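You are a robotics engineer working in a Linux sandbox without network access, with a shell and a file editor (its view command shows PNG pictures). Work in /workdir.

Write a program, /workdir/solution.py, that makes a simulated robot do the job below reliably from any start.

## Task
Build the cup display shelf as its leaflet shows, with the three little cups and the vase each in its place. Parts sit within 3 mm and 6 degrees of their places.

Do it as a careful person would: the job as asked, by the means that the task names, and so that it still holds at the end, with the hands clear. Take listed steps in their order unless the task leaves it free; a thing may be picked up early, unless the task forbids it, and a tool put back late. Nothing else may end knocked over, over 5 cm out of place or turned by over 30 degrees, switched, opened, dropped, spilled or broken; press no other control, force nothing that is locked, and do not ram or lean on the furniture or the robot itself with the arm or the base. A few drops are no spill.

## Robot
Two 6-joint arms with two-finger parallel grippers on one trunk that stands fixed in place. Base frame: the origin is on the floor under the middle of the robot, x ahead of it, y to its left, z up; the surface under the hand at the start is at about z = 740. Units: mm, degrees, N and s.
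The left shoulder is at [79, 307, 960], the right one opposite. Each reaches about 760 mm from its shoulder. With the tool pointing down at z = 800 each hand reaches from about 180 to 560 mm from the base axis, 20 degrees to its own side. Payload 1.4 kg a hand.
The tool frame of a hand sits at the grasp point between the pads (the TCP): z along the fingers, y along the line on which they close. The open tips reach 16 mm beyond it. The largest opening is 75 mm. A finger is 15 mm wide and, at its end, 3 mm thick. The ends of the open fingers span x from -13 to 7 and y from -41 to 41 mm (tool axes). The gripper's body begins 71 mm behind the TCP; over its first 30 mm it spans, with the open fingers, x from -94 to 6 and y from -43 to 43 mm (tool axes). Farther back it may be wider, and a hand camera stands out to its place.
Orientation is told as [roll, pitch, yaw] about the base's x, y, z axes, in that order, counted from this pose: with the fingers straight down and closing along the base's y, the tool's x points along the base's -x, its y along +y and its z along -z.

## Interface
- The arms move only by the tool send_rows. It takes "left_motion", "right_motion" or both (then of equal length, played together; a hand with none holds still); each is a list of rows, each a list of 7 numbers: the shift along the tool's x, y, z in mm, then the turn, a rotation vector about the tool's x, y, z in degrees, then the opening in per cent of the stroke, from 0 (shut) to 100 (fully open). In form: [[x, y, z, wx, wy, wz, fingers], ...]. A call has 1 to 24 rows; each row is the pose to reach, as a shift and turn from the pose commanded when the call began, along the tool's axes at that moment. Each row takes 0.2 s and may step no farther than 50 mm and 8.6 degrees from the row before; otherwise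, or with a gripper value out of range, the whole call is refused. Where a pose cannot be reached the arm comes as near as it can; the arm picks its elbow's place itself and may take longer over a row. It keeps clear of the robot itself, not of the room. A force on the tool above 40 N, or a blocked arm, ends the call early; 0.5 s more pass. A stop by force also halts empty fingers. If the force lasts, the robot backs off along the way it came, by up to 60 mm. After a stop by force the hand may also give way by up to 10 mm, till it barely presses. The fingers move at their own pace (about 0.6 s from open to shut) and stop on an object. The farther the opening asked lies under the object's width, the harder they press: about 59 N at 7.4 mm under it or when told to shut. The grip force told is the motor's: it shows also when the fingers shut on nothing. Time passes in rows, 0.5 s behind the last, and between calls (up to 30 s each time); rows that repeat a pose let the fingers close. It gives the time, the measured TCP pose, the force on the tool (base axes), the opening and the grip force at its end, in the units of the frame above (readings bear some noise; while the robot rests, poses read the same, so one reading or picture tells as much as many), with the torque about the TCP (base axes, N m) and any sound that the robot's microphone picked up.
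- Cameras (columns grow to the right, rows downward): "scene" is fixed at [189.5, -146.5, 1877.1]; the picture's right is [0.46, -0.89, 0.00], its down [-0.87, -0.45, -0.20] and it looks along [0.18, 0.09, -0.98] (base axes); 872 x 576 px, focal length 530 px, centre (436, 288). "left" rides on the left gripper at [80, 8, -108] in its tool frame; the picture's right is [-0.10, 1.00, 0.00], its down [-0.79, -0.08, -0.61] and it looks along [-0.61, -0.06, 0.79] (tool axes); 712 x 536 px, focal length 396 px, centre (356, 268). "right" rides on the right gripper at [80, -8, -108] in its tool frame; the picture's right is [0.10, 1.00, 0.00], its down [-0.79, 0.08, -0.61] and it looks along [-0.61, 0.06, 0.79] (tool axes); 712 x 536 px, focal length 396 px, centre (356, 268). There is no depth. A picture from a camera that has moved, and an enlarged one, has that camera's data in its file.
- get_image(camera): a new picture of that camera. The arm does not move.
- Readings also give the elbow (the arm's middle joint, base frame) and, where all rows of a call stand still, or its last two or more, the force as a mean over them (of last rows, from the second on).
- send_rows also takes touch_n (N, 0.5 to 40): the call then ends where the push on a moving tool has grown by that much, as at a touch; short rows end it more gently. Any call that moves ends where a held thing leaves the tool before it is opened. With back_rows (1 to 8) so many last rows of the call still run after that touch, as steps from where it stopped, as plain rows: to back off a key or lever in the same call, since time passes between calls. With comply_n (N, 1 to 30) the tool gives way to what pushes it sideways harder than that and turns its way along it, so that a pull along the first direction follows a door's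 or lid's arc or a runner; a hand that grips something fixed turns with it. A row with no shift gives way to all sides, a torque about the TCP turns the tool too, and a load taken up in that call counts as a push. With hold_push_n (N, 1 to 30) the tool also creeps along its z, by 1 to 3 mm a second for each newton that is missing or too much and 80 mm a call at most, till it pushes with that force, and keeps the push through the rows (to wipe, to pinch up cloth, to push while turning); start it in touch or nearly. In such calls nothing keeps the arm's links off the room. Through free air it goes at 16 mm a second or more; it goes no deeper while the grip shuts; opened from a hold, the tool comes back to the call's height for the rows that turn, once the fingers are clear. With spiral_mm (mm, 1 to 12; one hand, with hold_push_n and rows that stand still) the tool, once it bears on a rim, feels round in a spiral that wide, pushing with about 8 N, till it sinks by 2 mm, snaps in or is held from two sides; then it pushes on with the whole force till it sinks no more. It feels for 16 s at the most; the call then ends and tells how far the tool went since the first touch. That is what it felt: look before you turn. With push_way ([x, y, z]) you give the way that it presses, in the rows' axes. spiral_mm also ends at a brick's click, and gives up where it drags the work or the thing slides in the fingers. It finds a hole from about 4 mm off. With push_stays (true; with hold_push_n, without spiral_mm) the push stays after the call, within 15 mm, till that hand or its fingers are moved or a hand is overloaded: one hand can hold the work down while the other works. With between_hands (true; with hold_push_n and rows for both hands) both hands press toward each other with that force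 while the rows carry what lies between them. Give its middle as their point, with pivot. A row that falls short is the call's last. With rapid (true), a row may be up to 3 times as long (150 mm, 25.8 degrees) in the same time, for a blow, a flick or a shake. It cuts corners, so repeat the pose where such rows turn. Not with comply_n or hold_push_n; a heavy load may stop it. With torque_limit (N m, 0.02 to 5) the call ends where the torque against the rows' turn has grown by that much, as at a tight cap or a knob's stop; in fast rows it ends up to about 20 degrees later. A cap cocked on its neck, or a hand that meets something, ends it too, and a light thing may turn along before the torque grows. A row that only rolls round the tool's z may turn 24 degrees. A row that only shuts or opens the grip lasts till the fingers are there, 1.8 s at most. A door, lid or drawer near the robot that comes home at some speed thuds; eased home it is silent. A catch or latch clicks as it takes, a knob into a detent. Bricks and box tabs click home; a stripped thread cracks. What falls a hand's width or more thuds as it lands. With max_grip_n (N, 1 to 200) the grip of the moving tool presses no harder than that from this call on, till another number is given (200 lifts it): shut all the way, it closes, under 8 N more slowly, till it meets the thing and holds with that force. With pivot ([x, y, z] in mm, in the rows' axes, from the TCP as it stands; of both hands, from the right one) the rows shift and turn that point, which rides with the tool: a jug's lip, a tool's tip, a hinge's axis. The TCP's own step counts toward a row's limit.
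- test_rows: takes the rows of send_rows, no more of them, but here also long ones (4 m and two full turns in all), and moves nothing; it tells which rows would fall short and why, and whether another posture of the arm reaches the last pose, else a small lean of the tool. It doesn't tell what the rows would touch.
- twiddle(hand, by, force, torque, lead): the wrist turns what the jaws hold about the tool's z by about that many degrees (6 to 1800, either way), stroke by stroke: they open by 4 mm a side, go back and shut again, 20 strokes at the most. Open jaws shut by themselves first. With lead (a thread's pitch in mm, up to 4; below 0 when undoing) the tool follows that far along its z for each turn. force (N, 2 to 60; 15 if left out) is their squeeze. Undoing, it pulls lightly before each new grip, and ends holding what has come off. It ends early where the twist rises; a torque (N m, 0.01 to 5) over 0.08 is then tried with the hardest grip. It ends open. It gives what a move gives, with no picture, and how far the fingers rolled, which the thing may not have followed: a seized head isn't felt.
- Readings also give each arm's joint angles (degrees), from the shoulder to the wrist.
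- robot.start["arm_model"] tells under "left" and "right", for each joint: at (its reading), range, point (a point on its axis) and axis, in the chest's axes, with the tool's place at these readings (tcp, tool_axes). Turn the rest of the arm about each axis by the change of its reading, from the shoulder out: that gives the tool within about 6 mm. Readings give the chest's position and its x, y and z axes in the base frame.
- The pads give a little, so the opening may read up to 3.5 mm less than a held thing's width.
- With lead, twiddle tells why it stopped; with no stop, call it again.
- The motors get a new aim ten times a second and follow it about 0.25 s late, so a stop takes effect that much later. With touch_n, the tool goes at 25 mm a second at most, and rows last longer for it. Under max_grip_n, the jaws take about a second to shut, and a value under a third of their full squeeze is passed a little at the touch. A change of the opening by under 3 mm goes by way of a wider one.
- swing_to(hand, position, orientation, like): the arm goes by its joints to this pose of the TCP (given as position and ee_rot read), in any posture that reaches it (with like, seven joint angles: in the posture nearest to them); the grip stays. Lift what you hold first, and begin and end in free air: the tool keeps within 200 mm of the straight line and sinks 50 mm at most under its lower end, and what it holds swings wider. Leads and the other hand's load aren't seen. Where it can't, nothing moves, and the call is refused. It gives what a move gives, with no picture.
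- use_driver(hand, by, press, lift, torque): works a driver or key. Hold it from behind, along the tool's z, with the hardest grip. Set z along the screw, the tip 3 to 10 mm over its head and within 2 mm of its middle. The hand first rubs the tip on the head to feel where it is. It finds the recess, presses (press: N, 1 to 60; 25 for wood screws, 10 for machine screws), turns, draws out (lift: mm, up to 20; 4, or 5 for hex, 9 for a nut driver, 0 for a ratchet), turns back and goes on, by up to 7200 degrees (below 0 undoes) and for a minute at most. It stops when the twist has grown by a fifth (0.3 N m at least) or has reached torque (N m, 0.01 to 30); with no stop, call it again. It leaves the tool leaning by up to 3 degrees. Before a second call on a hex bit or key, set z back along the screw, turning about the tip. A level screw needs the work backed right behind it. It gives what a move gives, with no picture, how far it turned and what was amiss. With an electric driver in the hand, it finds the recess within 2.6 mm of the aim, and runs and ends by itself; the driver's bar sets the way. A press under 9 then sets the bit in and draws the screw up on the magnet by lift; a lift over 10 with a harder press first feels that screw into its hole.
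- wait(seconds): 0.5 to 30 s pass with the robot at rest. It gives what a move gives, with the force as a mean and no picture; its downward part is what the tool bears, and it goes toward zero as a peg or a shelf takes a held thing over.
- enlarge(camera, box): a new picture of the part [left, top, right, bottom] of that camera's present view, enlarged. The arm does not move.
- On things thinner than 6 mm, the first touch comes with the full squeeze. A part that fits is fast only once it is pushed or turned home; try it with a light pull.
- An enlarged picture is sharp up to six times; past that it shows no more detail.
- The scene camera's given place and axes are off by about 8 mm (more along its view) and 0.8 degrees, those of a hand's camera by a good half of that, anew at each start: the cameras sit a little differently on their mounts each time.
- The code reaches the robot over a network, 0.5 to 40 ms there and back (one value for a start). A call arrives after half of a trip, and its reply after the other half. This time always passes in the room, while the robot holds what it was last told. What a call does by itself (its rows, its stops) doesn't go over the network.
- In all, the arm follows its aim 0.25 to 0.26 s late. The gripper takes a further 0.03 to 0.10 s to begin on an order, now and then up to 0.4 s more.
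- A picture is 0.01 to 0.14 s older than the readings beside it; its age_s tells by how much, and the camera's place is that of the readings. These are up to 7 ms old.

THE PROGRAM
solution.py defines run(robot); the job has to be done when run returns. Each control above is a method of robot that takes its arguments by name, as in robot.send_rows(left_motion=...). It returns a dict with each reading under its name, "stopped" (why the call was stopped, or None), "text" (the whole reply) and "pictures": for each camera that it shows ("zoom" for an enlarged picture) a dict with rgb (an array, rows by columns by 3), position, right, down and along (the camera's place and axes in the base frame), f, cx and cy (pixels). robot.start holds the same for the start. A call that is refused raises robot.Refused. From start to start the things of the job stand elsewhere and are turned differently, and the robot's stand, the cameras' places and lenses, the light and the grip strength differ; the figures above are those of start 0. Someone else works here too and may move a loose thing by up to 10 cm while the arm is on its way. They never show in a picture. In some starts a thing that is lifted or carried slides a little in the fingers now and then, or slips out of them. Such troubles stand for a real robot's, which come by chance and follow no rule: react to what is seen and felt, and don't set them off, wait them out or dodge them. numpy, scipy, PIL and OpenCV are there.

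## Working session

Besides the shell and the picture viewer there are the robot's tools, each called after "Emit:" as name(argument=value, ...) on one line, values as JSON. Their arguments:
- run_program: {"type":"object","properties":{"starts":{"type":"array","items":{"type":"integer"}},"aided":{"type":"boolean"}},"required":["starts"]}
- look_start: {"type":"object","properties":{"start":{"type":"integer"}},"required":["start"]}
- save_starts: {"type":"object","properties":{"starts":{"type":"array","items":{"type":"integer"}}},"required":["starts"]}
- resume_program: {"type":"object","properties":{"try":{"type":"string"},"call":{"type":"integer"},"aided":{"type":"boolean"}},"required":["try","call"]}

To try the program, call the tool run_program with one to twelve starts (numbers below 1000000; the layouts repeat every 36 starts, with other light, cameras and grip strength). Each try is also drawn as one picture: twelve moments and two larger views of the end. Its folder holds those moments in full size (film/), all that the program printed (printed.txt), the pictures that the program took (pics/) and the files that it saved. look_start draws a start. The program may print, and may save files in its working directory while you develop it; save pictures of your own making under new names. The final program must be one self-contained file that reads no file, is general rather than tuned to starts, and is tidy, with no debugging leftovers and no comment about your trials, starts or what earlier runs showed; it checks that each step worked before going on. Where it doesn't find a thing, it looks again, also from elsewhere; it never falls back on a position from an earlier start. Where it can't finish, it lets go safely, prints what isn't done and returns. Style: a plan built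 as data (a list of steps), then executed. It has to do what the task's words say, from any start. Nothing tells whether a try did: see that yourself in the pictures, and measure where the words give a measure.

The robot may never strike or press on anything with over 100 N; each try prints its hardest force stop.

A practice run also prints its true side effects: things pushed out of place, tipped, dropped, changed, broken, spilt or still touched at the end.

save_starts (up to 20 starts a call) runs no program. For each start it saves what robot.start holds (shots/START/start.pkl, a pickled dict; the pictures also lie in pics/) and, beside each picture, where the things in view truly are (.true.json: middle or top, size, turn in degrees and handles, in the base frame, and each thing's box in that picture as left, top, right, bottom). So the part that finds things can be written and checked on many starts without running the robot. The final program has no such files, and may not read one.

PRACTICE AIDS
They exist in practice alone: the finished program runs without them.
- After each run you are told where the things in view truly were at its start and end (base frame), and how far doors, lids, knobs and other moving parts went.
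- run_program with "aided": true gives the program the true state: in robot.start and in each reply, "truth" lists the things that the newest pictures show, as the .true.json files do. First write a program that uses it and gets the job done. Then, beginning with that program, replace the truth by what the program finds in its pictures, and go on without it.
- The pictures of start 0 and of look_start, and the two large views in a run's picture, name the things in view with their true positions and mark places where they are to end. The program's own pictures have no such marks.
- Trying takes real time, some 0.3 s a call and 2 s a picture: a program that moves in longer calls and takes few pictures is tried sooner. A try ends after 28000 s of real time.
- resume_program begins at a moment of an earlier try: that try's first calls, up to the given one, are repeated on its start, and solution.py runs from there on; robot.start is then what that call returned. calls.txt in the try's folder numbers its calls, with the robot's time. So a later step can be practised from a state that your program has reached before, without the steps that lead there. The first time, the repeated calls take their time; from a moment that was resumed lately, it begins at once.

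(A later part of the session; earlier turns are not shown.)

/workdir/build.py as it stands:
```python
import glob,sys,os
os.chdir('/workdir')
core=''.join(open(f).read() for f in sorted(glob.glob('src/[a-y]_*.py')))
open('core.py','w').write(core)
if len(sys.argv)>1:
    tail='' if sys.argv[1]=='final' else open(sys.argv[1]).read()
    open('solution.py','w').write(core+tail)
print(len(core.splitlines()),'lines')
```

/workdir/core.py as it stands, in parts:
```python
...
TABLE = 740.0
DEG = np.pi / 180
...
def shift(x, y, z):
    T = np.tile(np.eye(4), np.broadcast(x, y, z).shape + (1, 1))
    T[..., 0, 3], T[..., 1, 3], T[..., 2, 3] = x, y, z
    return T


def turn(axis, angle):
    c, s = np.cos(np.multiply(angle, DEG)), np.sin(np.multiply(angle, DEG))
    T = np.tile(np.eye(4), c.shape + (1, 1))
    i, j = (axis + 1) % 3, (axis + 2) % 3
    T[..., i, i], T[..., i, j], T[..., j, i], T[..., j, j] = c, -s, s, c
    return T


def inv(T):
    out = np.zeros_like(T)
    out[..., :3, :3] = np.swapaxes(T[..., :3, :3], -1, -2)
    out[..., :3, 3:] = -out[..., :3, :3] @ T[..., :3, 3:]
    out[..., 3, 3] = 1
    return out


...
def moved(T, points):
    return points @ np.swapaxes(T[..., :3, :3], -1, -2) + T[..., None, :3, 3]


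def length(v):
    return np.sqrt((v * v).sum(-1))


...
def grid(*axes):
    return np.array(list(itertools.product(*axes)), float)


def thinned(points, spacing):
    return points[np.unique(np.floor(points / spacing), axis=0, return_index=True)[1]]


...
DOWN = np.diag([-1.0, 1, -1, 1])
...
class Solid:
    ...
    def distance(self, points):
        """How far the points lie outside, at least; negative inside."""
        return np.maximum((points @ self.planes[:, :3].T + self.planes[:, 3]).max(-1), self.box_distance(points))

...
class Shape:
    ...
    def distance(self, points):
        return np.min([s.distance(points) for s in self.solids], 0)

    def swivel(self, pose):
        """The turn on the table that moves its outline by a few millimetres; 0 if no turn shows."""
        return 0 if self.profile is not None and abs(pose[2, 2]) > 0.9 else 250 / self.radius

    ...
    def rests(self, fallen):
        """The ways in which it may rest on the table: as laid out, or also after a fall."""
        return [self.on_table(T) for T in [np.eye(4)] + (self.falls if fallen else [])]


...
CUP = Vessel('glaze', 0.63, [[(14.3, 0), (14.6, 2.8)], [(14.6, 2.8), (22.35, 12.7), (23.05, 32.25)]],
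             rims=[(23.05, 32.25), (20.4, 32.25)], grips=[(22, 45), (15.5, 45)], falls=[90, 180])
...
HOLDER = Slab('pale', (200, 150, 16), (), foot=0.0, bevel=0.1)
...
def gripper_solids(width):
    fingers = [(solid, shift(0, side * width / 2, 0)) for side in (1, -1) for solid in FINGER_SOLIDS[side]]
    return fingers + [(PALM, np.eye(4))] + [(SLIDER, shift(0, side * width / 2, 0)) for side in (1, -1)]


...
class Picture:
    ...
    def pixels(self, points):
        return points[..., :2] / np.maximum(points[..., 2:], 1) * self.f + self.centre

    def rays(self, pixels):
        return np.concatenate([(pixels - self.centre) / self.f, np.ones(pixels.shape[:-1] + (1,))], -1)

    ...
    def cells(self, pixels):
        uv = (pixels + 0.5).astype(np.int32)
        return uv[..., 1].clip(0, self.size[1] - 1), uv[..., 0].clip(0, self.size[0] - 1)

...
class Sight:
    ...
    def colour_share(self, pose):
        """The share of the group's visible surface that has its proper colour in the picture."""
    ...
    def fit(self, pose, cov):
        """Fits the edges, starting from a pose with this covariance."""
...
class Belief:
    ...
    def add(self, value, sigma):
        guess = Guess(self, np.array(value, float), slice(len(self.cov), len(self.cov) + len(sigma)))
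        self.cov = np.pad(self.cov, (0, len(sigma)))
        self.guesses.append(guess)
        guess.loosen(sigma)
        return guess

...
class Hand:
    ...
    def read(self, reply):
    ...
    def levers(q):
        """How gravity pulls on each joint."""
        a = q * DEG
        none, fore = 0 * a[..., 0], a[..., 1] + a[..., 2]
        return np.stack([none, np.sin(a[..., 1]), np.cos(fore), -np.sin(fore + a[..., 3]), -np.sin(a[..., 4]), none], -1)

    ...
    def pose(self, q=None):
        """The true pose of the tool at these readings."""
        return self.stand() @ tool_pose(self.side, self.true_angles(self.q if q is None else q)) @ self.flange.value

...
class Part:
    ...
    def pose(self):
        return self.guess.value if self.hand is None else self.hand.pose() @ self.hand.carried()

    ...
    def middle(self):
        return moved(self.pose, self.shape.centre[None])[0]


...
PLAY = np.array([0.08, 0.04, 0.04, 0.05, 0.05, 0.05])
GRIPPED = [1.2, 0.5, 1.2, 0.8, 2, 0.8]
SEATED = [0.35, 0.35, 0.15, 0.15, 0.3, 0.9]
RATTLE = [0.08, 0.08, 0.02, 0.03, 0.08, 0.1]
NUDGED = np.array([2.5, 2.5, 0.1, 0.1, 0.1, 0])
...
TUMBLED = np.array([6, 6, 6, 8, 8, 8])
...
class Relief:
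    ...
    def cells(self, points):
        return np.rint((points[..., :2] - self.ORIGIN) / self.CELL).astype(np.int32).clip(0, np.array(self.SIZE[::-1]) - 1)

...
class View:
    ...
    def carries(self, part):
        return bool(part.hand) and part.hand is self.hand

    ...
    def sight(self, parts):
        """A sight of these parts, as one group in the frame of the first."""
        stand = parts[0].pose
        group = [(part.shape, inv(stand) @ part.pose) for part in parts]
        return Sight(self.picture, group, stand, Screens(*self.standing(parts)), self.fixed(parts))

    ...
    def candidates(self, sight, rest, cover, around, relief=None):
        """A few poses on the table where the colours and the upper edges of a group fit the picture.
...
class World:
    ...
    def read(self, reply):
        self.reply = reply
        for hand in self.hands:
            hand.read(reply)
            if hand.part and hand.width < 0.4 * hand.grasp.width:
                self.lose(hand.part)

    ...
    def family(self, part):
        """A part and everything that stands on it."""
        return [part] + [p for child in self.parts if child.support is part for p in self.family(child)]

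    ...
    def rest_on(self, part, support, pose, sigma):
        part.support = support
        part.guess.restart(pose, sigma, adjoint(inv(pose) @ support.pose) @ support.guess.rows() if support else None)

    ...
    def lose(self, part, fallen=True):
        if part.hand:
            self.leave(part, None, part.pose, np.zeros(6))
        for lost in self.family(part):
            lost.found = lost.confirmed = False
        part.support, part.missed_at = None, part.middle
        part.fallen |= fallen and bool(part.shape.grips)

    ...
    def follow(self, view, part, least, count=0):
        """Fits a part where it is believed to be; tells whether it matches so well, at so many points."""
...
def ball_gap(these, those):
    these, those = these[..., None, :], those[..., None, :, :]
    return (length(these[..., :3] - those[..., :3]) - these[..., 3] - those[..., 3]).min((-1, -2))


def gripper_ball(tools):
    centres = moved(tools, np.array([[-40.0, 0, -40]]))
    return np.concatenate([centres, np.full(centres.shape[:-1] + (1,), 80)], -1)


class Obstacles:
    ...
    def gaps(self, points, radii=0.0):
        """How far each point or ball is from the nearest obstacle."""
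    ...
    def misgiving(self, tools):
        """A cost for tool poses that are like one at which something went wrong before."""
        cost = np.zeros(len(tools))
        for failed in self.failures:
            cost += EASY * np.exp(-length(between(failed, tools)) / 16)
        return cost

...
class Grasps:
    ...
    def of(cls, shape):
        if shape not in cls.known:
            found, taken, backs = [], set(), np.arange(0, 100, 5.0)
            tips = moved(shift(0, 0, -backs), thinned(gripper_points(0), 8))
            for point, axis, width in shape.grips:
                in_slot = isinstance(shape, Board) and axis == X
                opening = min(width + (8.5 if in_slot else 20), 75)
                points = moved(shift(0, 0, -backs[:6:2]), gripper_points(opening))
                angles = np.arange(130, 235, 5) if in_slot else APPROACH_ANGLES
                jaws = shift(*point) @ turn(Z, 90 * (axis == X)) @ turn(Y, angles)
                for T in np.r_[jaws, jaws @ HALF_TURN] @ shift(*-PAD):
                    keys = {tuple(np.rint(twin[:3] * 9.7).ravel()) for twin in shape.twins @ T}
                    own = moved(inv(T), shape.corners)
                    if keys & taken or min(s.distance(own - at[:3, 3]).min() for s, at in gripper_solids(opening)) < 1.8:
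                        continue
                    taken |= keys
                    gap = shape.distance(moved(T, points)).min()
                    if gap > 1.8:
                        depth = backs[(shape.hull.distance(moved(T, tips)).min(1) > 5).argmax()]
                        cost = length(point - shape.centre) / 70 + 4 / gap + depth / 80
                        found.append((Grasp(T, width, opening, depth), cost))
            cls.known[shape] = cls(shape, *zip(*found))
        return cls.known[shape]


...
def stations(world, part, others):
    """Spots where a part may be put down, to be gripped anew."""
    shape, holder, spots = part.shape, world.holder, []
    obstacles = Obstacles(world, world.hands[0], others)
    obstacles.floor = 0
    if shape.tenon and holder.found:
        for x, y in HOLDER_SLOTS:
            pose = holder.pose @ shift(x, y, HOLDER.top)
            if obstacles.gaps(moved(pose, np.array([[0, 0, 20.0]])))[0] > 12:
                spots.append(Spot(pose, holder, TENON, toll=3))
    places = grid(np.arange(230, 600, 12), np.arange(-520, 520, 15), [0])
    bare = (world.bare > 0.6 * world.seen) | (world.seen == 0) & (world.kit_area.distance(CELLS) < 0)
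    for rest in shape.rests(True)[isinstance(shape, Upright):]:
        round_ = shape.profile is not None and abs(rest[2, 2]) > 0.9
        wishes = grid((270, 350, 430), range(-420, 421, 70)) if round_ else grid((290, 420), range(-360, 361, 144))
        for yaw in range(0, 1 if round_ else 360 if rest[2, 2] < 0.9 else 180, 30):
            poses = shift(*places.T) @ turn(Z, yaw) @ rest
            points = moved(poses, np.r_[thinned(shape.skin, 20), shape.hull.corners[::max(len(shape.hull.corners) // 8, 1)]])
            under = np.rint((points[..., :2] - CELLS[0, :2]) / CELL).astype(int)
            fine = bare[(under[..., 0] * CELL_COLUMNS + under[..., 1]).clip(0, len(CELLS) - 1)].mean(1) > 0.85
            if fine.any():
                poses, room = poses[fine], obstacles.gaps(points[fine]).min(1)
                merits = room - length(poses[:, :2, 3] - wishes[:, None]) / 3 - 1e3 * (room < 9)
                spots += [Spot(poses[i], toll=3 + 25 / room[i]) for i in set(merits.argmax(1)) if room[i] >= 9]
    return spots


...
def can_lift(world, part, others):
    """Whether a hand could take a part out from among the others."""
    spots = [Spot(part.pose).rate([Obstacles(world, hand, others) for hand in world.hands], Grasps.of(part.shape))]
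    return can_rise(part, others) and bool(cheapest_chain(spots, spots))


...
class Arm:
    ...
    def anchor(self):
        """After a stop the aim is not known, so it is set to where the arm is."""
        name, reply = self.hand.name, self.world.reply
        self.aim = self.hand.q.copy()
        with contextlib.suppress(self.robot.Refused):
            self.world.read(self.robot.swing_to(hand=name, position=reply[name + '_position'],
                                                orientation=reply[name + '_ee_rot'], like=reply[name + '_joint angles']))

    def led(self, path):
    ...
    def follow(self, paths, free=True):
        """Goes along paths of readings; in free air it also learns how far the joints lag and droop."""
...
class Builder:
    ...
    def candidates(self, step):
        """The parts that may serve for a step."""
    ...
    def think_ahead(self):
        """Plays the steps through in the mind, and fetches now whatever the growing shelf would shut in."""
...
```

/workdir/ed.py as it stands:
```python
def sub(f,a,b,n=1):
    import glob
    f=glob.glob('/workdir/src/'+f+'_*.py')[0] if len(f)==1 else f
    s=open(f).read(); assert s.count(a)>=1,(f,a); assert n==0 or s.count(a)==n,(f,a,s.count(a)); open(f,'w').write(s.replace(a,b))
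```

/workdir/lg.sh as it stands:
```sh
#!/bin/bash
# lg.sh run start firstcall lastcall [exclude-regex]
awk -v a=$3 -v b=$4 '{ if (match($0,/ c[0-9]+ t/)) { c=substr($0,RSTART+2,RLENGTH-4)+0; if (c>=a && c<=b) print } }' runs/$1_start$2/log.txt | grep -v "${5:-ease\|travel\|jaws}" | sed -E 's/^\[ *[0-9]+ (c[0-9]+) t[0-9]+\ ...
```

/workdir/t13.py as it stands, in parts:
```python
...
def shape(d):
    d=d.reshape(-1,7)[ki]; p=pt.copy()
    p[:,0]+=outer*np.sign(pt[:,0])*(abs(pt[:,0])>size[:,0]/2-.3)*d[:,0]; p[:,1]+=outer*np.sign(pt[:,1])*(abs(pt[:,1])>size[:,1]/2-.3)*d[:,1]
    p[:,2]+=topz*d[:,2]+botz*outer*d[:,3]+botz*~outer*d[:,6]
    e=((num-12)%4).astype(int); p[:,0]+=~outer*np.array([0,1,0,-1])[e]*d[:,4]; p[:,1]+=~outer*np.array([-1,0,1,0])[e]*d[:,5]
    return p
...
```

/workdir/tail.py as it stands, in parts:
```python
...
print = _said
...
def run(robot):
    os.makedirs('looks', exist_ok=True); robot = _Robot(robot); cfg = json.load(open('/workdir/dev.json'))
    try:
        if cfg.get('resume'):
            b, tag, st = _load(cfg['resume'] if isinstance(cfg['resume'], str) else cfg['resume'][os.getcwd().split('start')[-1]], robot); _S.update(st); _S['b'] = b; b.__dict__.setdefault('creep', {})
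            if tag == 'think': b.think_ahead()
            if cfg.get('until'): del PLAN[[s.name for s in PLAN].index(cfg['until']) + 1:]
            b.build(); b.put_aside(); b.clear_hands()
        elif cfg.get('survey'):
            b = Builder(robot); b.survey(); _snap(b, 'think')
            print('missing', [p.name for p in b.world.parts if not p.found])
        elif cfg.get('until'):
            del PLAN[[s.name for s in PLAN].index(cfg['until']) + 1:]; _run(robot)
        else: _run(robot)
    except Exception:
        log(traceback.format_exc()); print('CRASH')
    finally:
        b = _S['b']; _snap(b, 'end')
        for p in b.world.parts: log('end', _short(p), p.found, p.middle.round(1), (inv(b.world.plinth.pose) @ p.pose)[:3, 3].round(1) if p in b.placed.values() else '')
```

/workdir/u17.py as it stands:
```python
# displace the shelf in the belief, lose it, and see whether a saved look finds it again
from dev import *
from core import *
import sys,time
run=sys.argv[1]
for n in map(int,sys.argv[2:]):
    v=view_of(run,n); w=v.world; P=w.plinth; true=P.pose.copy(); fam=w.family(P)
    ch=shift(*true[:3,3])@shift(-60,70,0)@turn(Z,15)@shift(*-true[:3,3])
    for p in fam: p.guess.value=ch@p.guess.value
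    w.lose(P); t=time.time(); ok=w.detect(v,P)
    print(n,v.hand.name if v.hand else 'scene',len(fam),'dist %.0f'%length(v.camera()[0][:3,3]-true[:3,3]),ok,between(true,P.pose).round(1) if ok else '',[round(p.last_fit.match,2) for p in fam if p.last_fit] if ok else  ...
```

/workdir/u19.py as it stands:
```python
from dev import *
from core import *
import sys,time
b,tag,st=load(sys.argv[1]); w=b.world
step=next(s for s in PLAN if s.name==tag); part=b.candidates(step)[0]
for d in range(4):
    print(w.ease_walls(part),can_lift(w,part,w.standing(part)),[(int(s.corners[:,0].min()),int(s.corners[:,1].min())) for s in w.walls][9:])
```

```bash
cd /workdir; sed -n 1,114p src/c_*.py; cat src/d_*.py; python - <<'E'
import ast,re
s=open('core.py').read(); t=ast.parse(s)
names=set()
for n in ast.walk(t):
    if isinstance(n,(ast.FunctionDef,ast.ClassDef)): names.add(n.name)
    if isinstance(n,ast.Name) and isinstance(n.ctx,ast.Store): names.add(n.id)
    if isinstance(n,ast.Attribute) and isinstance(n.ctx,ast.Store): names.add(n.attr)
    if isinstance(n,ast.alias): names.add(n.asname or n.name)
    if isinstance(n,ast.arg): names.add(n.arg)
print('once:',[n for n in names if len(re.findall(r'\b'+re.escape(n)+r'\b',s))<2])
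for f in ast.walk(t):
    if isinstance(f,ast.FunctionDef):
        st={n.id for n in ast.walk(f) if isinstance(n,ast.Name) and isinstance(n.ctx,ast.Store)}|{a.arg for a in f.args.args}
        ld={n.id for n in ast.walk(f) if isinstance(n,ast.Name) and isinstance(n.ctx,ast.Load)}
        u=st-ld-{'_','self','cls'}
        if u: print(f.name,u)
E
awk 'length>120 {print NR": "$0}' core.py
```

```text
# ---------------------------------------------------------------- fitting shapes to pictures

RANDOM = np.random.default_rng(1)
BINS = 8
WEAKEST_EDGE = 0.3
HUES = {'red': (-8, 15, 1.5), 'brown': (15, 52, 1.0), 'pale': (38, 57, 0.55), 'yellow': (48, 72, 0.56)}


class Picture:
    def __init__(self, data):
        self.rgb, self.f = data['rgb'], data['f']
        self.centre = np.array([data['cx'], data['cy']]) - 0.5
        self.size = np.array(self.rgb.shape[1::-1])
        mix = np.float32([[0.3, 0.5, 0.2], [1.2, 0, -1.2], [1.2, -1.2, 0]])
        self.tones = cv2.transform(np.sqrt(self.rgb.astype(np.float32) + 8), mix)
        logs = np.log(cv2.GaussianBlur(self.rgb, (0, 0), 1).astype(np.float32) + 8)
        self.hues = cv2.transform(logs, np.float32([[1, -1, 0], [0, 1, -1], [0, 1, 0]]))
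        self.edge_gaps = None

    def balance(self, table_pixels):
        """From now on colours are told against that of the table, which most of these pixels show."""
        hues = self.hues[self.cells(table_pixels)]
        grey = hues[(np.abs(hues[:, 0] + 0.05) < 0.15) & (np.abs(hues[:, 1]) < 0.2) & (hues[:, 2] > 4.3)]
        self.hues -= np.median(grey, 0) if len(grey) > 20 else np.float32([-0.04, 0.02, 5])

    def coloured(self, pixels, colour):
        red, yellow, light = np.moveaxis(self.hues[self.cells(pixels)], -1, 0)
        strength, angle = np.hypot(red, yellow), np.arctan2(yellow, red) / DEG
        if colour == 'black':
            return (light < -0.35) & (strength < 0.14)
        if colour == 'table':
            return (strength < 0.04) & (light < 0.25)
        if colour == 'glaze':
            return (strength < 0.1) | (red < 0)
        low, high, most = HUES[colour]
        return (strength > 0.08) & (strength < most) & (angle > low) & (angle < high)

    def pixels(self, points):
        return points[..., :2] / np.maximum(points[..., 2:], 1) * self.f + self.centre

    def rays(self, pixels):
        return np.concatenate([(pixels - self.centre) / self.f, np.ones(pixels.shape[:-1] + (1,))], -1)

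    def holds(self, points, border=4):
        uv = self.pixels(points)
        return (points[..., 2] > 25) & ((uv > border) & (uv < self.size - 1 - border)).all(-1)

    def cells(self, pixels):
        uv = (pixels + 0.5).astype(np.int32)
        return uv[..., 1].clip(0, self.size[1] - 1), uv[..., 0].clip(0, self.size[0] - 1)

    def gap_to_edge(self, pixels, normals):
        """How many pixels away the nearest edge with about that normal is."""
        if self.edge_gaps is None:
            smooth = cv2.GaussianBlur(self.tones, (0, 0), 0.9)
            dx, dy = [(cv2.Sobel(smooth, -1, *d) * 25).astype(np.int16) for d in ((1, 0), (0, 1))]
            rows, cols = np.nonzero(cv2.Canny(dx, dy, 24, 44, L2gradient=True))
            slope = dx[rows, cols].astype(float) + 1j * dy[rows, cols]
            angle = np.angle((slope ** 2).sum(1)) / (2 * np.pi) * BINS
            self.edge_gaps = np.empty((BINS,) + self.rgb.shape[:2], np.float16)
            for b in range(BINS):
                blank = np.ones(self.rgb.shape[:2], np.uint8)
                near = np.abs((angle - b + BINS / 2) % BINS - BINS / 2) < 0.95
                blank[rows[near], cols[near]] = 0
                self.edge_gaps[b] = cv2.distanceTransform(blank, cv2.DIST_L2, 3).clip(max=99)
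        bins = np.rint(np.arctan2(normals[..., 1], normals[..., 0]) / np.pi * BINS).astype(int) % BINS
        return self.edge_gaps[(bins, *self.cells(pixels))].astype(np.float32)

    def nearest_edge(self, pixels, normals, reach):
        """The offset along each normal to the likeliest edge, and that edge's strength."""
        steps = np.arange(-reach - 1.25, reach + 1.3, 0.5)
        along = normals[:, None, ::-1] * (-1, 1)
        line = pixels[:, None] + normals[:, None] * steps[:, None]
        strips = [cv2.remap(self.tones, (line + along * k).astype(np.float32), None, cv2.INTER_CUBIC,
                            borderMode=cv2.BORDER_REPLICATE) for k in (-1.5, 0, 1.5)]
        profile = sum(strips) / 3
        rise = length(profile[:, 3:] - profile[:, :-3])
        askew = length(strips[2] - strips[0])
        steps = (steps[3:] + steps[:-3])[1:-1] / 2
        before, peak, after = rise[:, :-2], rise[:, 1:-1], rise[:, 2:]
        strength = (peak - (askew[:, 2:-3] + askew[:, 3:-2]) / 2) * ((peak >= before) & (peak > after))
        merit = np.sqrt(strength.clip(0, 2.5)) * np.exp(-0.5 * (steps / (0.6 * reach)) ** 2)
        best = np.arange(len(pixels)), merit.argmax(1)
        bend = np.minimum(before[best] - 2 * peak[best] + after[best], -1e-6)
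        return steps[best[1]] + (0.25 * (before[best] - after[best]) / bend).clip(-0.3, 0.3), strength[best]


class Screens:
    """Things that hide others from a camera: posed solids, each grown by a margin, and balls."""

    def __init__(self, solids=(), balls=np.zeros((0, 4))):
        self.solids = [(s, inv(T), grow) for s, T, grow in solids]
        self.bounds = np.array([[*moved(T, s.centre[None])[0], s.radius + max(grow, 0)] for s, T, grow in solids])
        self.balls = balls

    def hide(self, eye, points):
        hidden = self.crossed(self.balls, eye, points).any(0)
        if self.solids:
            for (solid, T, grow), near in zip(self.solids, self.crossed(self.bounds, eye, points)):
                near &= ~hidden
                if near.any():
                    hidden[near] = solid.blocks(moved(T, eye[None])[0], moved(T, points[near]), grow)
        return hidden

    @staticmethod
    def crossed(balls, eye, points):
        far, centres = length(points - eye), balls[:, :3] - eye
        ahead = centres @ ((points - eye) / far[:, None]).T
        t = ahead.clip(0, far)
        return (centres ** 2).sum(1)[:, None] - 2 * t * ahead + t * t < balls[:, 3:] ** 2




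# ---------------------------------------------------------------- what is believed

class Guess:
    """An estimated vector or pose.  The error of a pose is told in its own axes."""

    def __init__(self, belief, value, at):
        self.belief, self.value, self.at = belief, value, at

    def rows(self):
        return np.eye(self.at.stop - self.at.start, len(self.belief.cov), self.at.start)

    def estimate(self):
        return self.value, self.rows()

    def nudge(self, change):
        self.value = self.value + change if self.value.ndim == 1 else self.value @ motion(change)

    def restart(self, value, sigma, rows=None):
        """A new value, whose error follows the other errors by these rows and has this noise of its own."""
        cov = self.belief.cov
        rows = 0 * self.rows() if rows is None else rows
        mixed = rows @ cov
        own = mixed @ rows.T + np.diag(np.square(sigma))
        cov[self.at], cov[:, self.at] = mixed, mixed.T
        cov[self.at, self.at] = own
        self.value = value

    def loosen(self, sigma):
        self.belief.cov[self.at, self.at] += np.diag(np.square(sigma))


class Belief:
    """A Kalman filter over all guesses."""

    def __init__(self):
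        self.cov, self.guesses = np.zeros((0, 0)), []

    def add(self, value, sigma):
        guess = Guess(self, np.array(value, float), slice(len(self.cov), len(self.cov) + len(sigma)))
        self.cov = np.pad(self.cov, (0, len(sigma)))
        self.guesses.append(guess)
        guess.loosen(sigma)
        return guess

    def spread(self, rows):
        return rows @ self.cov @ rows.T

    def fix(self, rows):
        """Takes these errors to be nought from now on."""
        mixed = self.cov @ rows.T
        self.cov = self.cov - mixed @ np.linalg.solve(self.spread(rows), mixed.T)

    def learn(self, predict, fit):
        """Takes in a fit of the pose that predict() gives, with its rows."""
        pose, rows = predict()
        mixed, spread = self.cov @ rows.T, self.spread(rows)
        gain = mixed @ np.linalg.pinv(spread, 1e-9, hermitian=True)
        for _ in range(2):
            change = gain @ between(pose, fit.pose)
            for guess in self.guesses:
                guess.nudge(change[guess.at])
            pose = predict()[0]
        self.cov = self.cov - mixed @ np.linalg.solve(np.eye(6) + fit.information @ spread, fit.information) @ mixed.T
        self.cov = (self.cov + self.cov.T) / 2


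def composed(first, second):
    """The product of two estimated poses, each given with the rows that tell its error."""
    (A, a), (B, b) = first, second
    return A @ B, adjoint(inv(B)) @ a + b


def relative(first, second):
    """The second estimated pose as seen from the first."""
    (A, a), (B, b) = first, second
    return inv(A) @ B, b - adjoint(inv(B) @ A) @ a
once: ['run', 'rays']
361:                               [(7.7, 77), (11.07, 82.35)]], rims=[(11.07, 82.35)], grips=[(71, 22), (30, 41)], falls=[90])
385:                          [(-7.15, -0.12, 15.69), (-19.73, -0.11, 1.58)], [(-19.73, -0.11, 1.58), (-47.63, 1.82, -29.3)]])
790:         return np.stack([none, np.sin(a[..., 1]), np.cos(fore), -np.sin(fore + a[..., 3]), -np.sin(a[..., 4]), none], -1)
880:         for corners in sorted((moved(p.pose, s.corners) for p in parts for s in p.shape.solids), key=lambda c: c[:, 2].max()):
884:         return np.rint((points[..., :2] - self.ORIGIN) / self.CELL).astype(np.int32).clip(0, np.array(self.SIZE[::-1]) - 1)
1033:                 self.rest_on(upright, self.holder, self.holder.pose @ shift(x, y, HOLDER.top), [0.6, 0.6, 0.1, 0.3, 0.5, 2])
1040:         return [p for base in (self.plinth, self.holder) if not base.found and base.missed_at is not None for p in self.family(base)]
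1121:             doubtful = [part for part in doubtful if not self.follow(view, part, 0.88 if view.carries(part) else part.shape.usual)]
1174:             if fit.count > max(45, 0.7 * unhidden) and (part.shape is CUP or view.sight([part]).colour_share(fit.pose) < 0.7):
1187:         poses = [pose for rest in shape.rests(part.fallen) for pose in view.candidates(sight, rest, cover, around, relief)]
1219:         spread = level @ (spread + np.diag(np.square(TUMBLED if tumbled else [3, 3, 0, 0, 0, shape.swivel(pose)]))) @ level.T
1226:         """Whether a part at this pose would be clear of all that is known; a fallen one may reach into a wall's zone."""
1306:             lean = [(x + far + 0.15 * z, y, TABLE + z) for far in (0, 300) for y in (ys[i], ys[i] + 90) for z in (0, 310)]
1310:         """The walls are drawn on the safe side; takes those back a little that a part lies against, and tells if any."""
1383:         mutual = np.minimum(ball_gap(arm[..., 3:, :], self.balls) - 20, ball_gap(gripper_ball(self.hand.pose(q)), self.balls))
1502:                     if keys & taken or min(s.distance(own - at[:3, 3]).min() for s, at in gripper_solids(opening)) < 1.8:
1544:                 posture = (tilt / 45) ** 2 + (stretch / 18) ** 2 + ((40 - gaze).clip(0) / 20) ** 2 + 3 * np.exp(-room / 6)
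1621:             points = moved(poses, np.r_[thinned(shape.skin, 20), shape.hull.corners[::max(len(shape.hull.corners) // 8, 1)]])
1678:     stops = [spot for spot in stations(world, part, others) if shun is None or length(spot.pose[:2, 3] - shun[:2]) > 150]
1698:     tips = np.r_[part.middle[:2], min(part.middle[2] - 1.5, corners[:, 2].min() + 10)] - np.outer(np.arange(0, 150, 2), way)
1703:         firsts = shift(*tip) @ turn(Z, np.arctan2(reach[1], reach[0]) / DEG) @ turn(Y, -lean) @ turn(Z, roll) @ DOWN @ shift(3, 0, -16)
1722:         shoves += [(6 * i - 4 * min(gaps[i], 30) + 20 * way[0], way, 6 * i) for i in (5, 9) if gaps[1:i].min() > min(gaps[0] - 1, 6)]
1743:     costs = ((slope - steep) / leeway) ** 2 + (5 * far) ** 2 + ((up + 9) / 9) ** 2 + (aside / 12) ** 2 + (bearing / 90) ** 2
1807:                                                 orientation=reply[name + '_ee_rot'], like=reply[name + '_joint angles']))
1953:         """Brings the other hand's camera to where it shows the held part and what that is to stand on at this tool pose."""
2205:             world.leave(part, spot.support, level, [1.5, 1.5, 0.1, 0.1, 0.1, 0] if turned else [1, 1, 0.5, 0.7, 0.7, 1.5])
2254:         near = [] if can_lift(world, part, others) else [p for p in others if p.shape.grips and length(p.middle - part.middle) < 260]
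```

```bash
cd /workdir; cat > p16.py <<'E'
from ed import sub
sub('c','''    def rays(self, pixels):
        return np.concatenate([(pixels - self.centre) / self.f, np.ones(pixels.shape[:-1] + (1,))], -1)

''','')
sub('b','''[(7.7, 77), (11.07, 82.35)]], rims=[(11.07, 82.35)], grips=[(71, 22), (30, 41)], falls=[90])''','''[(7.7, 77), (11.07, 82.35)]],
              rims=[(11.07, 82.35)], grips=[(71, 22), (30, 41)], falls=[90])''')
sub('b','''[(-7.15, -0.12, 15.69), (-19.73, -0.11, 1.58)], [(-19.73, -0.11, 1.58), (-47.63, 1.82, -29.3)]])''','''[(-7.15, -0.12, 15.69), (-19.73, -0.11, 1.58)],
                         [(-19.73, -0.11, 1.58), (-47.63, 1.82, -29.3)]])''')
sub('e','''        none, fore = 0 * a[..., 0], a[..., 1] + a[..., 2]
        return np.stack([none, np.sin(a[..., 1]), np.cos(fore), -np.sin(fore + a[..., 3]), -np.sin(a[..., 4]), none], -1)''','''        none, upper, fore = 0 * a[..., 0], a[..., 1], a[..., 1] + a[..., 2]
        return np.stack([none, np.sin(upper), np.cos(fore), -np.sin(fore + a[..., 3]), -np.sin(a[..., 4]), none], -1)''')
sub('e','''        for corners in sorted((moved(p.pose, s.corners) for p in parts for s in p.shape.solids), key=lambda c: c[:, 2].max()):''','''        pieces = [moved(p.pose, s.corners) for p in parts for s in p.shape.solids]
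        for corners in sorted(pieces, key=lambda c: c[:, 2].max()):''')
sub('e','''        return np.rint((points[..., :2] - self.ORIGIN) / self.CELL).astype(np.int32).clip(0, np.array(self.SIZE[::-1]) - 1)''','''        cells = np.rint((points[..., :2] - self.ORIGIN) / self.CELL).astype(np.int32)
        return cells.clip(0, np.array(self.SIZE[::-1]) - 1)''')
sub('e','''                self.rest_on(upright, self.holder, self.holder.pose @ shift(x, y, HOLDER.top), [0.6, 0.6, 0.1, 0.3, 0.5, 2])''','''                self.rest_on(upright, self.holder, self.holder.pose @ shift(x, y, HOLDER.top), RACKED)''')
sub('e','''RATTLE = [''','''RACKED = [0.6, 0.6, 0.1, 0.3, 0.5, 2]
STOOD = [1.5, 1.5, 0.1, 0.1, 0.1, 0]
LAID = [1, 1, 0.5, 0.7, 0.7, 1.5]
RATTLE = [''')
sub('e','''GRIPPED = [''','''# How far a part's pose may be off in each case: three shifts and three turns.
GRIPPED = [''')
sub('h','[1.5, 1.5, 0.1, 0.1, 0.1, 0] if turned else [1, 1, 0.5, 0.7, 0.7, 1.5]','STOOD if turned else LAID')
sub('e','''        return [p for base in (self.plinth, self.holder) if not base.found and base.missed_at is not None for p in self.family(base)]''','''        bases = [base for base in (self.plinth, self.holder) if not base.found and base.missed_at is not None]
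        return [part for base in bases for part in self.family(base)]''')
sub('e','''            doubtful = [part for part in doubtful if not self.follow(view, part, 0.88 if view.carries(part) else part.shape.usual)]''','''            doubtful = [p for p in doubtful if not self.follow(view, p, 0.88 if view.carries(p) else p.shape.usual)]''')
sub('e','''            if fit.count > max(45, 0.7 * unhidden) and (part.shape is CUP or view.sight([part]).colour_share(fit.pose) < 0.7):
''','''            in_view = fit.count > max(45, 0.7 * unhidden)
            if in_view and (part.shape is CUP or view.sight([part]).colour_share(fit.pose) < 0.7):
''')
sub('e','''        poses = [pose for rest in shape.rests(part.fallen) for pose in view.candidates(sight, rest, cover, around, relief)]''','''        poses = [T for rest in shape.rests(part.fallen) for T in view.candidates(sight, rest, cover, around, relief)]''')
sub('e','''        spread = level @ (spread + np.diag(np.square(TUMBLED if tumbled else [3, 3, 0, 0, 0, shape.swivel(pose)]))) @ level.T
''','''        free = TUMBLED if tumbled else [3, 3, 0, 0, 0, shape.swivel(pose)]
        spread = level @ (spread + np.diag(np.square(free))) @ level.T
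''')
sub('e','''"""Whether a part at this pose would be clear of all that is known; a fallen one may reach into a wall's zone."""''','''"""Whether a part at this pose would be clear of all that is known; a fallen one may lean on a wall."""''')
sub('e','''            lean = [(x + far + 0.15 * z, y, TABLE + z) for far in (0, 300) for y in (ys[i], ys[i] + 90) for z in (0, 310)]
''','''            lean = [(x + far + 0.15 * z, ys[i] + y, TABLE + z) for far, y, z in grid((0, 300), (0, 90), (0, 310))]
''')
sub('e','''"""The walls are drawn on the safe side; takes those back a little that a part lies against, and tells if any."""''','''"""Walls are drawn on the safe side: takes back a little those that a part lies against; tells if any."""''')
sub('f','''        mutual = np.minimum(ball_gap(arm[..., 3:, :], self.balls) - 20, ball_gap(gripper_ball(self.hand.pose(q)), self.balls))
''','''        gripper = gripper_ball(self.hand.pose(q))
        mutual = np.minimum(ball_gap(arm[..., 3:, :], self.balls) - 20, ball_gap(gripper, self.balls))
''')
sub('f','''                    own = moved(inv(T), shape.corners)
                    if keys & taken or min(s.distance(own - at[:3, 3]).min() for s, at in gripper_solids(opening)) < 1.8:
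''','''                    own, solids = moved(inv(T), shape.corners), gripper_solids(opening)
                    if keys & taken or min(s.distance(own - at[:3, 3]).min() for s, at in solids) < 1.8:
''')
sub('f','''                posture = (tilt / 45) ** 2 + (stretch / 18) ** 2 + ((40 - gaze).clip(0) / 20) ** 2 + 3 * np.exp(-room / 6)
                posture += grasps.costs[kinds] / 2 + near.misgiving(tool)
''','''                posture = (tilt / 45) ** 2 + (stretch / 18) ** 2 + ((40 - gaze).clip(0) / 20) ** 2
                posture += 3 * np.exp(-room / 6) + grasps.costs[kinds] / 2 + near.misgiving(tool)
''')
sub('f','''            points = moved(poses, np.r_[thinned(shape.skin, 20), shape.hull.corners[::max(len(shape.hull.corners) // 8, 1)]])
''','''            points = moved(poses, outline)
''')
sub('f','''    bare = (world.bare > 0.6''','''    outline = np.r_[thinned(shape.skin, 20), shape.hull.corners[::max(len(shape.hull.corners) // 8, 1)]]
    bare = (world.bare > 0.6''')
sub('f','''    stops = [spot for spot in stations(world, part, others) if shun is None or length(spot.pose[:2, 3] - shun[:2]) > 150]''','''    stops = [s for s in stations(world, part, others) if shun is None or length(s.pose[:2, 3] - shun[:2]) > 150]''')
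sub('f','''    tips = np.r_[part.middle[:2], min(part.middle[2] - 1.5, corners[:, 2].min() + 10)] - np.outer(np.arange(0, 150, 2), way)
''','''    height = min(part.middle[2] - 1.5, corners[:, 2].min() + 10)
    tips = np.r_[part.middle[:2], height] - np.outer(np.arange(0, 150, 2), way)
''')
sub('f','''        firsts = shift(*tip) @ turn(Z, np.arctan2(reach[1], reach[0]) / DEG) @ turn(Y, -lean) @ turn(Z, roll) @ DOWN @ shift(3, 0, -16)
''','''        bearing = np.arctan2(reach[1], reach[0]) / DEG
        firsts = shift(*tip) @ turn(Z, bearing) @ turn(Y, -lean) @ turn(Z, roll) @ DOWN @ shift(3, 0, -16)
''')
sub('f','''        shoves += [(6 * i - 4 * min(gaps[i], 30) + 20 * way[0], way, 6 * i) for i in (5, 9) if gaps[1:i].min() > min(gaps[0] - 1, 6)]
''','''        ends = [i for i in (5, 9) if gaps[1:i].min() > min(gaps[0] - 1, 6)]
        shoves += [(6 * i - 4 * min(gaps[i], 30) + 20 * way[0], way, 6 * i) for i in ends]
''')
sub('f','''    costs = ((slope - steep) / leeway) ** 2 + (5 * far) ** 2 + ((up + 9) / 9) ** 2 + (aside / 12) ** 2 + (bearing / 90) ** 2
''','''    costs = np.square([(slope - steep) / leeway, 5 * far, (up + 9) / 9, aside / 12, bearing / 90]).sum(0)
''')
sub('g','''            self.world.read(self.robot.swing_to(hand=name, position=reply[name + '_position'],
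                                                orientation=reply[name + '_ee_rot'], like=reply[name + '_joint angles']))''','''            self.world.read(self.robot.swing_to(
                hand=name, position=reply[name + '_position'], orientation=reply[name + '_ee_rot'],
                like=reply[name + '_joint angles']))''')
sub('h','''"""Brings the other hand's camera to where it shows the held part and what that is to stand on at this tool pose."""''','''"""Brings the other hand's camera to where it shows the held part and what it stands on at this tool pose."""''')
sub('h','''        near = [] if can_lift(world, part, others) else [p for p in others if p.shape.grips and length(p.middle - part.middle) < 260]
        for blocker in sorted(near,''','''        blockers = [] if can_lift(world, part, others) else others
        near = [p for p in blockers if p.shape.grips and length(p.middle - part.middle) < 260]
        for blocker in sorted(near,''')
E
python p16.py; python - <<'E'
import glob
for f in sorted(glob.glob('/workdir/src/*.py')):
    s=open(f).read().rstrip('\n')+'\n'; open(f,'w').write(s)
E
python build.py tail.py; awk 'length>120 {print NR": "$0}' core.py; grep -n -B3 "^# ------" core.py | grep -c "^[0-9]*-$"; python -c "
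import re;s=open('/workdir/core.py').read();print(len(re.findall(r'\n\n\n\n',s)))"; OMP_NUM_THREADS=1 python u19.py runs/023_start82/snap_648.pkl;  OMP_NUM_THREADS=1 python u17.py runs/023_start86 94 131
```

```text
2399 lines
18
0
True False [(640, 150), (648, 240), (648, 330), (690, 420), (790, 510)]
True True [(640, 150), (656, 240), (656, 330), (690, 420), (790, 510)]
False True [(640, 150), (656, 240), (656, 330), (690, 420), (790, 510)]
False True [(640, 150), (656, 240), (656, 330), (690, 420), (790, 510)]
94 left 7 dist 256 True [ 0.3 -0.   0.1  0.   0.  -0.1] [np.float64(0.92), np.float64(0.99), np.float64(0.9), np.float64(0.94), np.float64(0.85), np.float64(0.89), np.float64(0.75)] 0.4s
131 left 10 dist 476 True [ 0.1  0.1  0.1  0.   0.  -0.1] [np.float64(0.96), np.float64(0.95), np.float64(0.89), np.float64(0.94), np.float64(0.94), np.float64(0.9), np.float64(0.86), np.float64(0.9), np.float64(0.81), np.float64(0.69)] 0.5s
```

```bash
cd /workdir; python - <<'E'
from ed import sub
sub('tail.py',"""            if tag == 'think': b.think_ahead()
""","""            if cfg.get('displace', {}).get(os.getcwd().split('start')[-1]):
                dx, dy, yaw = cfg['displace'][os.getcwd().split('start')[-1]]; at = b.world.plinth.pose[:3, 3].copy()
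                for p in b.world.family(b.world.plinth): p.guess.value = shift(*at) @ shift(dx, dy, 0) @ turn(Z, yaw) @ shift(*-at) @ p.guess.value
                b.world.lose(b.world.plinth, fallen=False)
            if tag == 'think': b.think_ahead()
""")
E
python build.py tail.py; echo '{"resume": {"86": "/workdir/runs/023_start86/snap_617.pkl", "82": "/workdir/runs/023_start82/snap_648.pkl"}, "displace": {"86": [50, 80, 10]}}' > dev.json; grep "=====" runs/023_start82/log.txt | tail -22 | cut -c1-80 | head -14
```

```text
2399 lines
[1549 c425 t875] ===== second middle upright snapshot at call 425
[1640 c455 t939] ===== three-slot board snapshot at call 455
[1733 c485 t1002] ===== top upright snapshot at call 485
[1838 c523 t1078] ===== top board snapshot at call 523
[1939 c561 t1152] ===== white cup snapshot at call 561
[2052 c610 t1238] ===== left crest snapshot at call 610
[2155 c641 t1312] ===== right crest snapshot at call 641
[2185 c646 t1332] ===== right crest snapshot at call 646
[2205 c648 t1342] ===== right crest snapshot at call 648
[2222 c650 t1351] ===== right crest snapshot at call 650
[2238 c652 t1360] ===== right crest snapshot at call 652
[2255 c654 t1370] ===== right crest snapshot at call 654
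[2272 c656 t1380] ===== right crest snapshot at call 656
[2289 c658 t1390] ===== right crest snapshot at call 658
```

Emit:
resume_program(try="023_start86", call=617)

```text
start 86: the program ran to its end; ended at 1693 s after 162 calls; force stops 0; side effects: none; picture: runs/024_start86/film.png
truly, at the start (base frame, mm): shelf plinth middle [408.0, -89.0, 751.0], turned -85.0 degrees; short upright middle [323.0, 304.0, 783.0], turned -96.0 degrees; short upright middle [318.0, 254.0, 783.0], turned -96.0 degrees; tall upright middle [402.0, 296.0, 817.0], turned -96.0 degrees; short upright middle [393.0, 196.0, 783.0], turned -96.0 degrees; tall upright middle [398.0, 246.0, 817.0], turned -96.0 degrees; short upright middle [388.0, 146.0, 783.0], turned -96.0 degrees; four-slot board middle [565.0, 105.0, 746.0], turned -112.0 degrees; three-slot board middle [556.0, -175.0, 746.0], turned -88.0 degrees; long top board middle [270.0, -315.0, 746.0], turned 90.0 degrees; end crest middle [271.0, -25.0, 760.0], turned -179.0 degrees; end crest middle [469.0, 194.0, 760.0], turned 11.0 degrees; thimble cup middle [442.0, -281.0, 756.0], turned -53.0 degrees; little vase middle [541.0, -464.0, 781.0], turned 35.0 degrees; thimble cup middle [353.0, -464.0, 756.0], turned 156.0 degrees; thimble cup middle [437.0, -413.0, 756.0], turned -34.0 degrees
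truly, at the end (base frame, mm): shelf plinth middle [408.0, -89.0, 751.0], turned -85.0 degrees; short upright middle [412.0, -143.0, 923.0], turned -85.0 degrees; short upright middle [408.0, -83.0, 856.0], turned -85.0 degrees; tall upright middle [418.0, -204.0, 823.0], turned 95.0 degrees; short upright middle [409.0, -109.0, 789.0], turned -85.0 degrees; tall upright middle [400.0, 1.0, 890.0], turned -85.0 degrees; short upright middle [398.0, 26.0, 789.0], turned -85.0 degrees; four-slot board middle [404.0, -41.0, 823.0], turned -85.0 degrees; three-slot board middle [412.0, -143.0, 890.0], turned -85.0 degrees; long top board middle [406.0, -71.0, 957.0], turned 95.0 degrees; end crest middle [398.0, 24.0, 972.0], turned -85.0 degrees; end crest middle [415.0, -167.0, 972.0], turned -85.0 degrees; thimble cup middle [403.0, -42.0, 778.0], turned -56.0 degrees; little vase middle [413.0, -155.0, 803.0], turned -70.0 degrees; thimble cup middle [403.0, -42.0, 845.0], turned -132.0 degrees; thimble cup middle [408.0, -71.0, 979.0], turned 59.0 degrees
```

Emit:
resume_program(try="023_start82", call=648)

```text
start 82: the program ran to its end; ended at 1592 s after 94 calls; force stops 0; side effects: none; picture: runs/025_start82/film.png
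truly, at the start (base frame, mm): shelf plinth middle [415.0, -19.0, 751.0], turned -91.0 degrees; short upright middle [360.0, 379.0, 783.0], turned -80.0 degrees; short upright middle [369.0, 329.0, 783.0], turned -80.0 degrees; tall upright middle [439.0, 392.0, 817.0], turned -80.0 degrees; short upright middle [457.0, 294.0, 783.0], turned -80.0 degrees; tall upright middle [448.0, 343.0, 817.0], turned -80.0 degrees; short upright middle [465.0, 245.0, 783.0], turned -80.0 degrees; four-slot board middle [550.0, 91.0, 746.0], turned -91.0 degrees; three-slot board middle [532.0, -93.0, 746.0], turned -96.0 degrees; long top board middle [284.0, -336.0, 746.0], turned -103.0 degrees; end crest middle [257.0, 264.0, 760.0], turned 157.0 degrees; end crest middle [602.0, 345.0, 760.0], turned -136.0 degrees; thimble cup middle [487.0, -426.0, 756.0], turned 14.0 degrees; little vase middle [445.0, -313.0, 781.0], turned -74.0 degrees; thimble cup middle [288.0, -158.0, 756.0], turned -160.0 degrees; thimble cup middle [528.0, -331.0, 756.0], turned 103.0 degrees
truly, at the end (base frame, mm): shelf plinth middle [415.0, -19.0, 751.0], turned -91.0 degrees; short upright middle [414.0, -39.0, 789.0], turned -92.0 degrees; short upright middle [414.0, -74.0, 923.0], turned -91.0 degrees; tall upright middle [413.0, -134.0, 823.0], turned -91.0 degrees; short upright middle [415.0, -14.0, 856.0], turned -92.0 degrees; tall upright middle [417.0, 71.0, 890.0], turned 89.0 degrees; short upright middle [417.0, 96.0, 789.0], turned -91.0 degrees; four-slot board middle [416.0, 29.0, 823.0], turned -91.0 degrees; three-slot board middle [414.0, -74.0, 890.0], turned -91.0 degrees; long top board middle [415.0, -1.0, 957.0], turned -92.0 degrees; end crest middle [418.0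, 95.0, 972.0], turned -91.0 degrees; end crest middle [412.0, -96.0, 972.0], turned 89.0 degrees; thimble cup middle [417.0, 29.0, 778.0], turned 26.0 degrees; little vase middle [414.0, -88.0, 803.0], turned 36.0 degrees; thimble cup middle [416.0, 29.0, 845.0], turned 38.0 degrees; thimble cup middle [415.0, -1.0, 979.0], turned 8.0 degrees
right crest: there is no way to grip it as it lies
right crest: there is no way to grip it as it lies
```

```bash
cd /workdir; echo '{}' > dev.json; ls runs/024_start86 | grep -v snap; ./lg.sh 024 86 617 640 "ease\|jaws" | head -20
```

```text
calls.txt
film
film.png
log.txt
looks
moves.txt
pics
printed.txt
solution.py
c617 ===== low left upright
c619 travel r x2 way 487 err [-0.3 0.1 1.1] 0.2deg w75.0
c620 travel l x1 way 60 err [0.5 0.3 0.9] 0.2deg w75.0
c621 look 1 left 17 good +plinth0[406 -82 740] +four2[402 -34 817] +three3[ 411 -137 884] +top4[404 -65 951] +vase5[ 412 -149 762] +tall6[ 417 -197 762] +tall7[397 8 830] +short8[ 411 -137 8
c621 ===== white cup
c621 TRANSFER cup14 right w45 depth 30 tilt 20>20 [ 438. -406. 740.] -> [404. -65. 963.] GOAL q [-14. 38. 15. -63. -13. -42.] [ 32. 26. -20. -22. 2. 3.]
c623 travel l x2 way 429 err [0.5 1.4 1.5] 0.3deg w75.0
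c624 travel r x1 way 356 err [0. 1.4 0.4] 0.3deg w65.1
c625 look 2 right 1 good cup14(0.92 n153 d0.0)
c626 slide r x1 way 36 err [-0.3 -0.7 0.7] 0.3deg w65.1
c627 look 3 right 1 good cup14(0.88 n172 d0.0)
c628 slide r x1 free way 31 err [0.7 2.7 0.1] 0.8deg w65.1
c631 slide r x1 free way 42 err [-1.9 0.7 -2.1] 0.4deg w44.6
c632 look 4 right 1 good cup14(0.67 n177 d0.5)
c632 vague 1.67
c634 travel r x2 way 405 err [ 0.3 0.7 -0.5] 0.5deg w44.6
c635 look 5 right 10 good cup14(0.74 n177 d1.2)
c635 vague 0.26
c636 slide r x1 way 37 err [1. 0. 0.] 0.4deg w44.6
```

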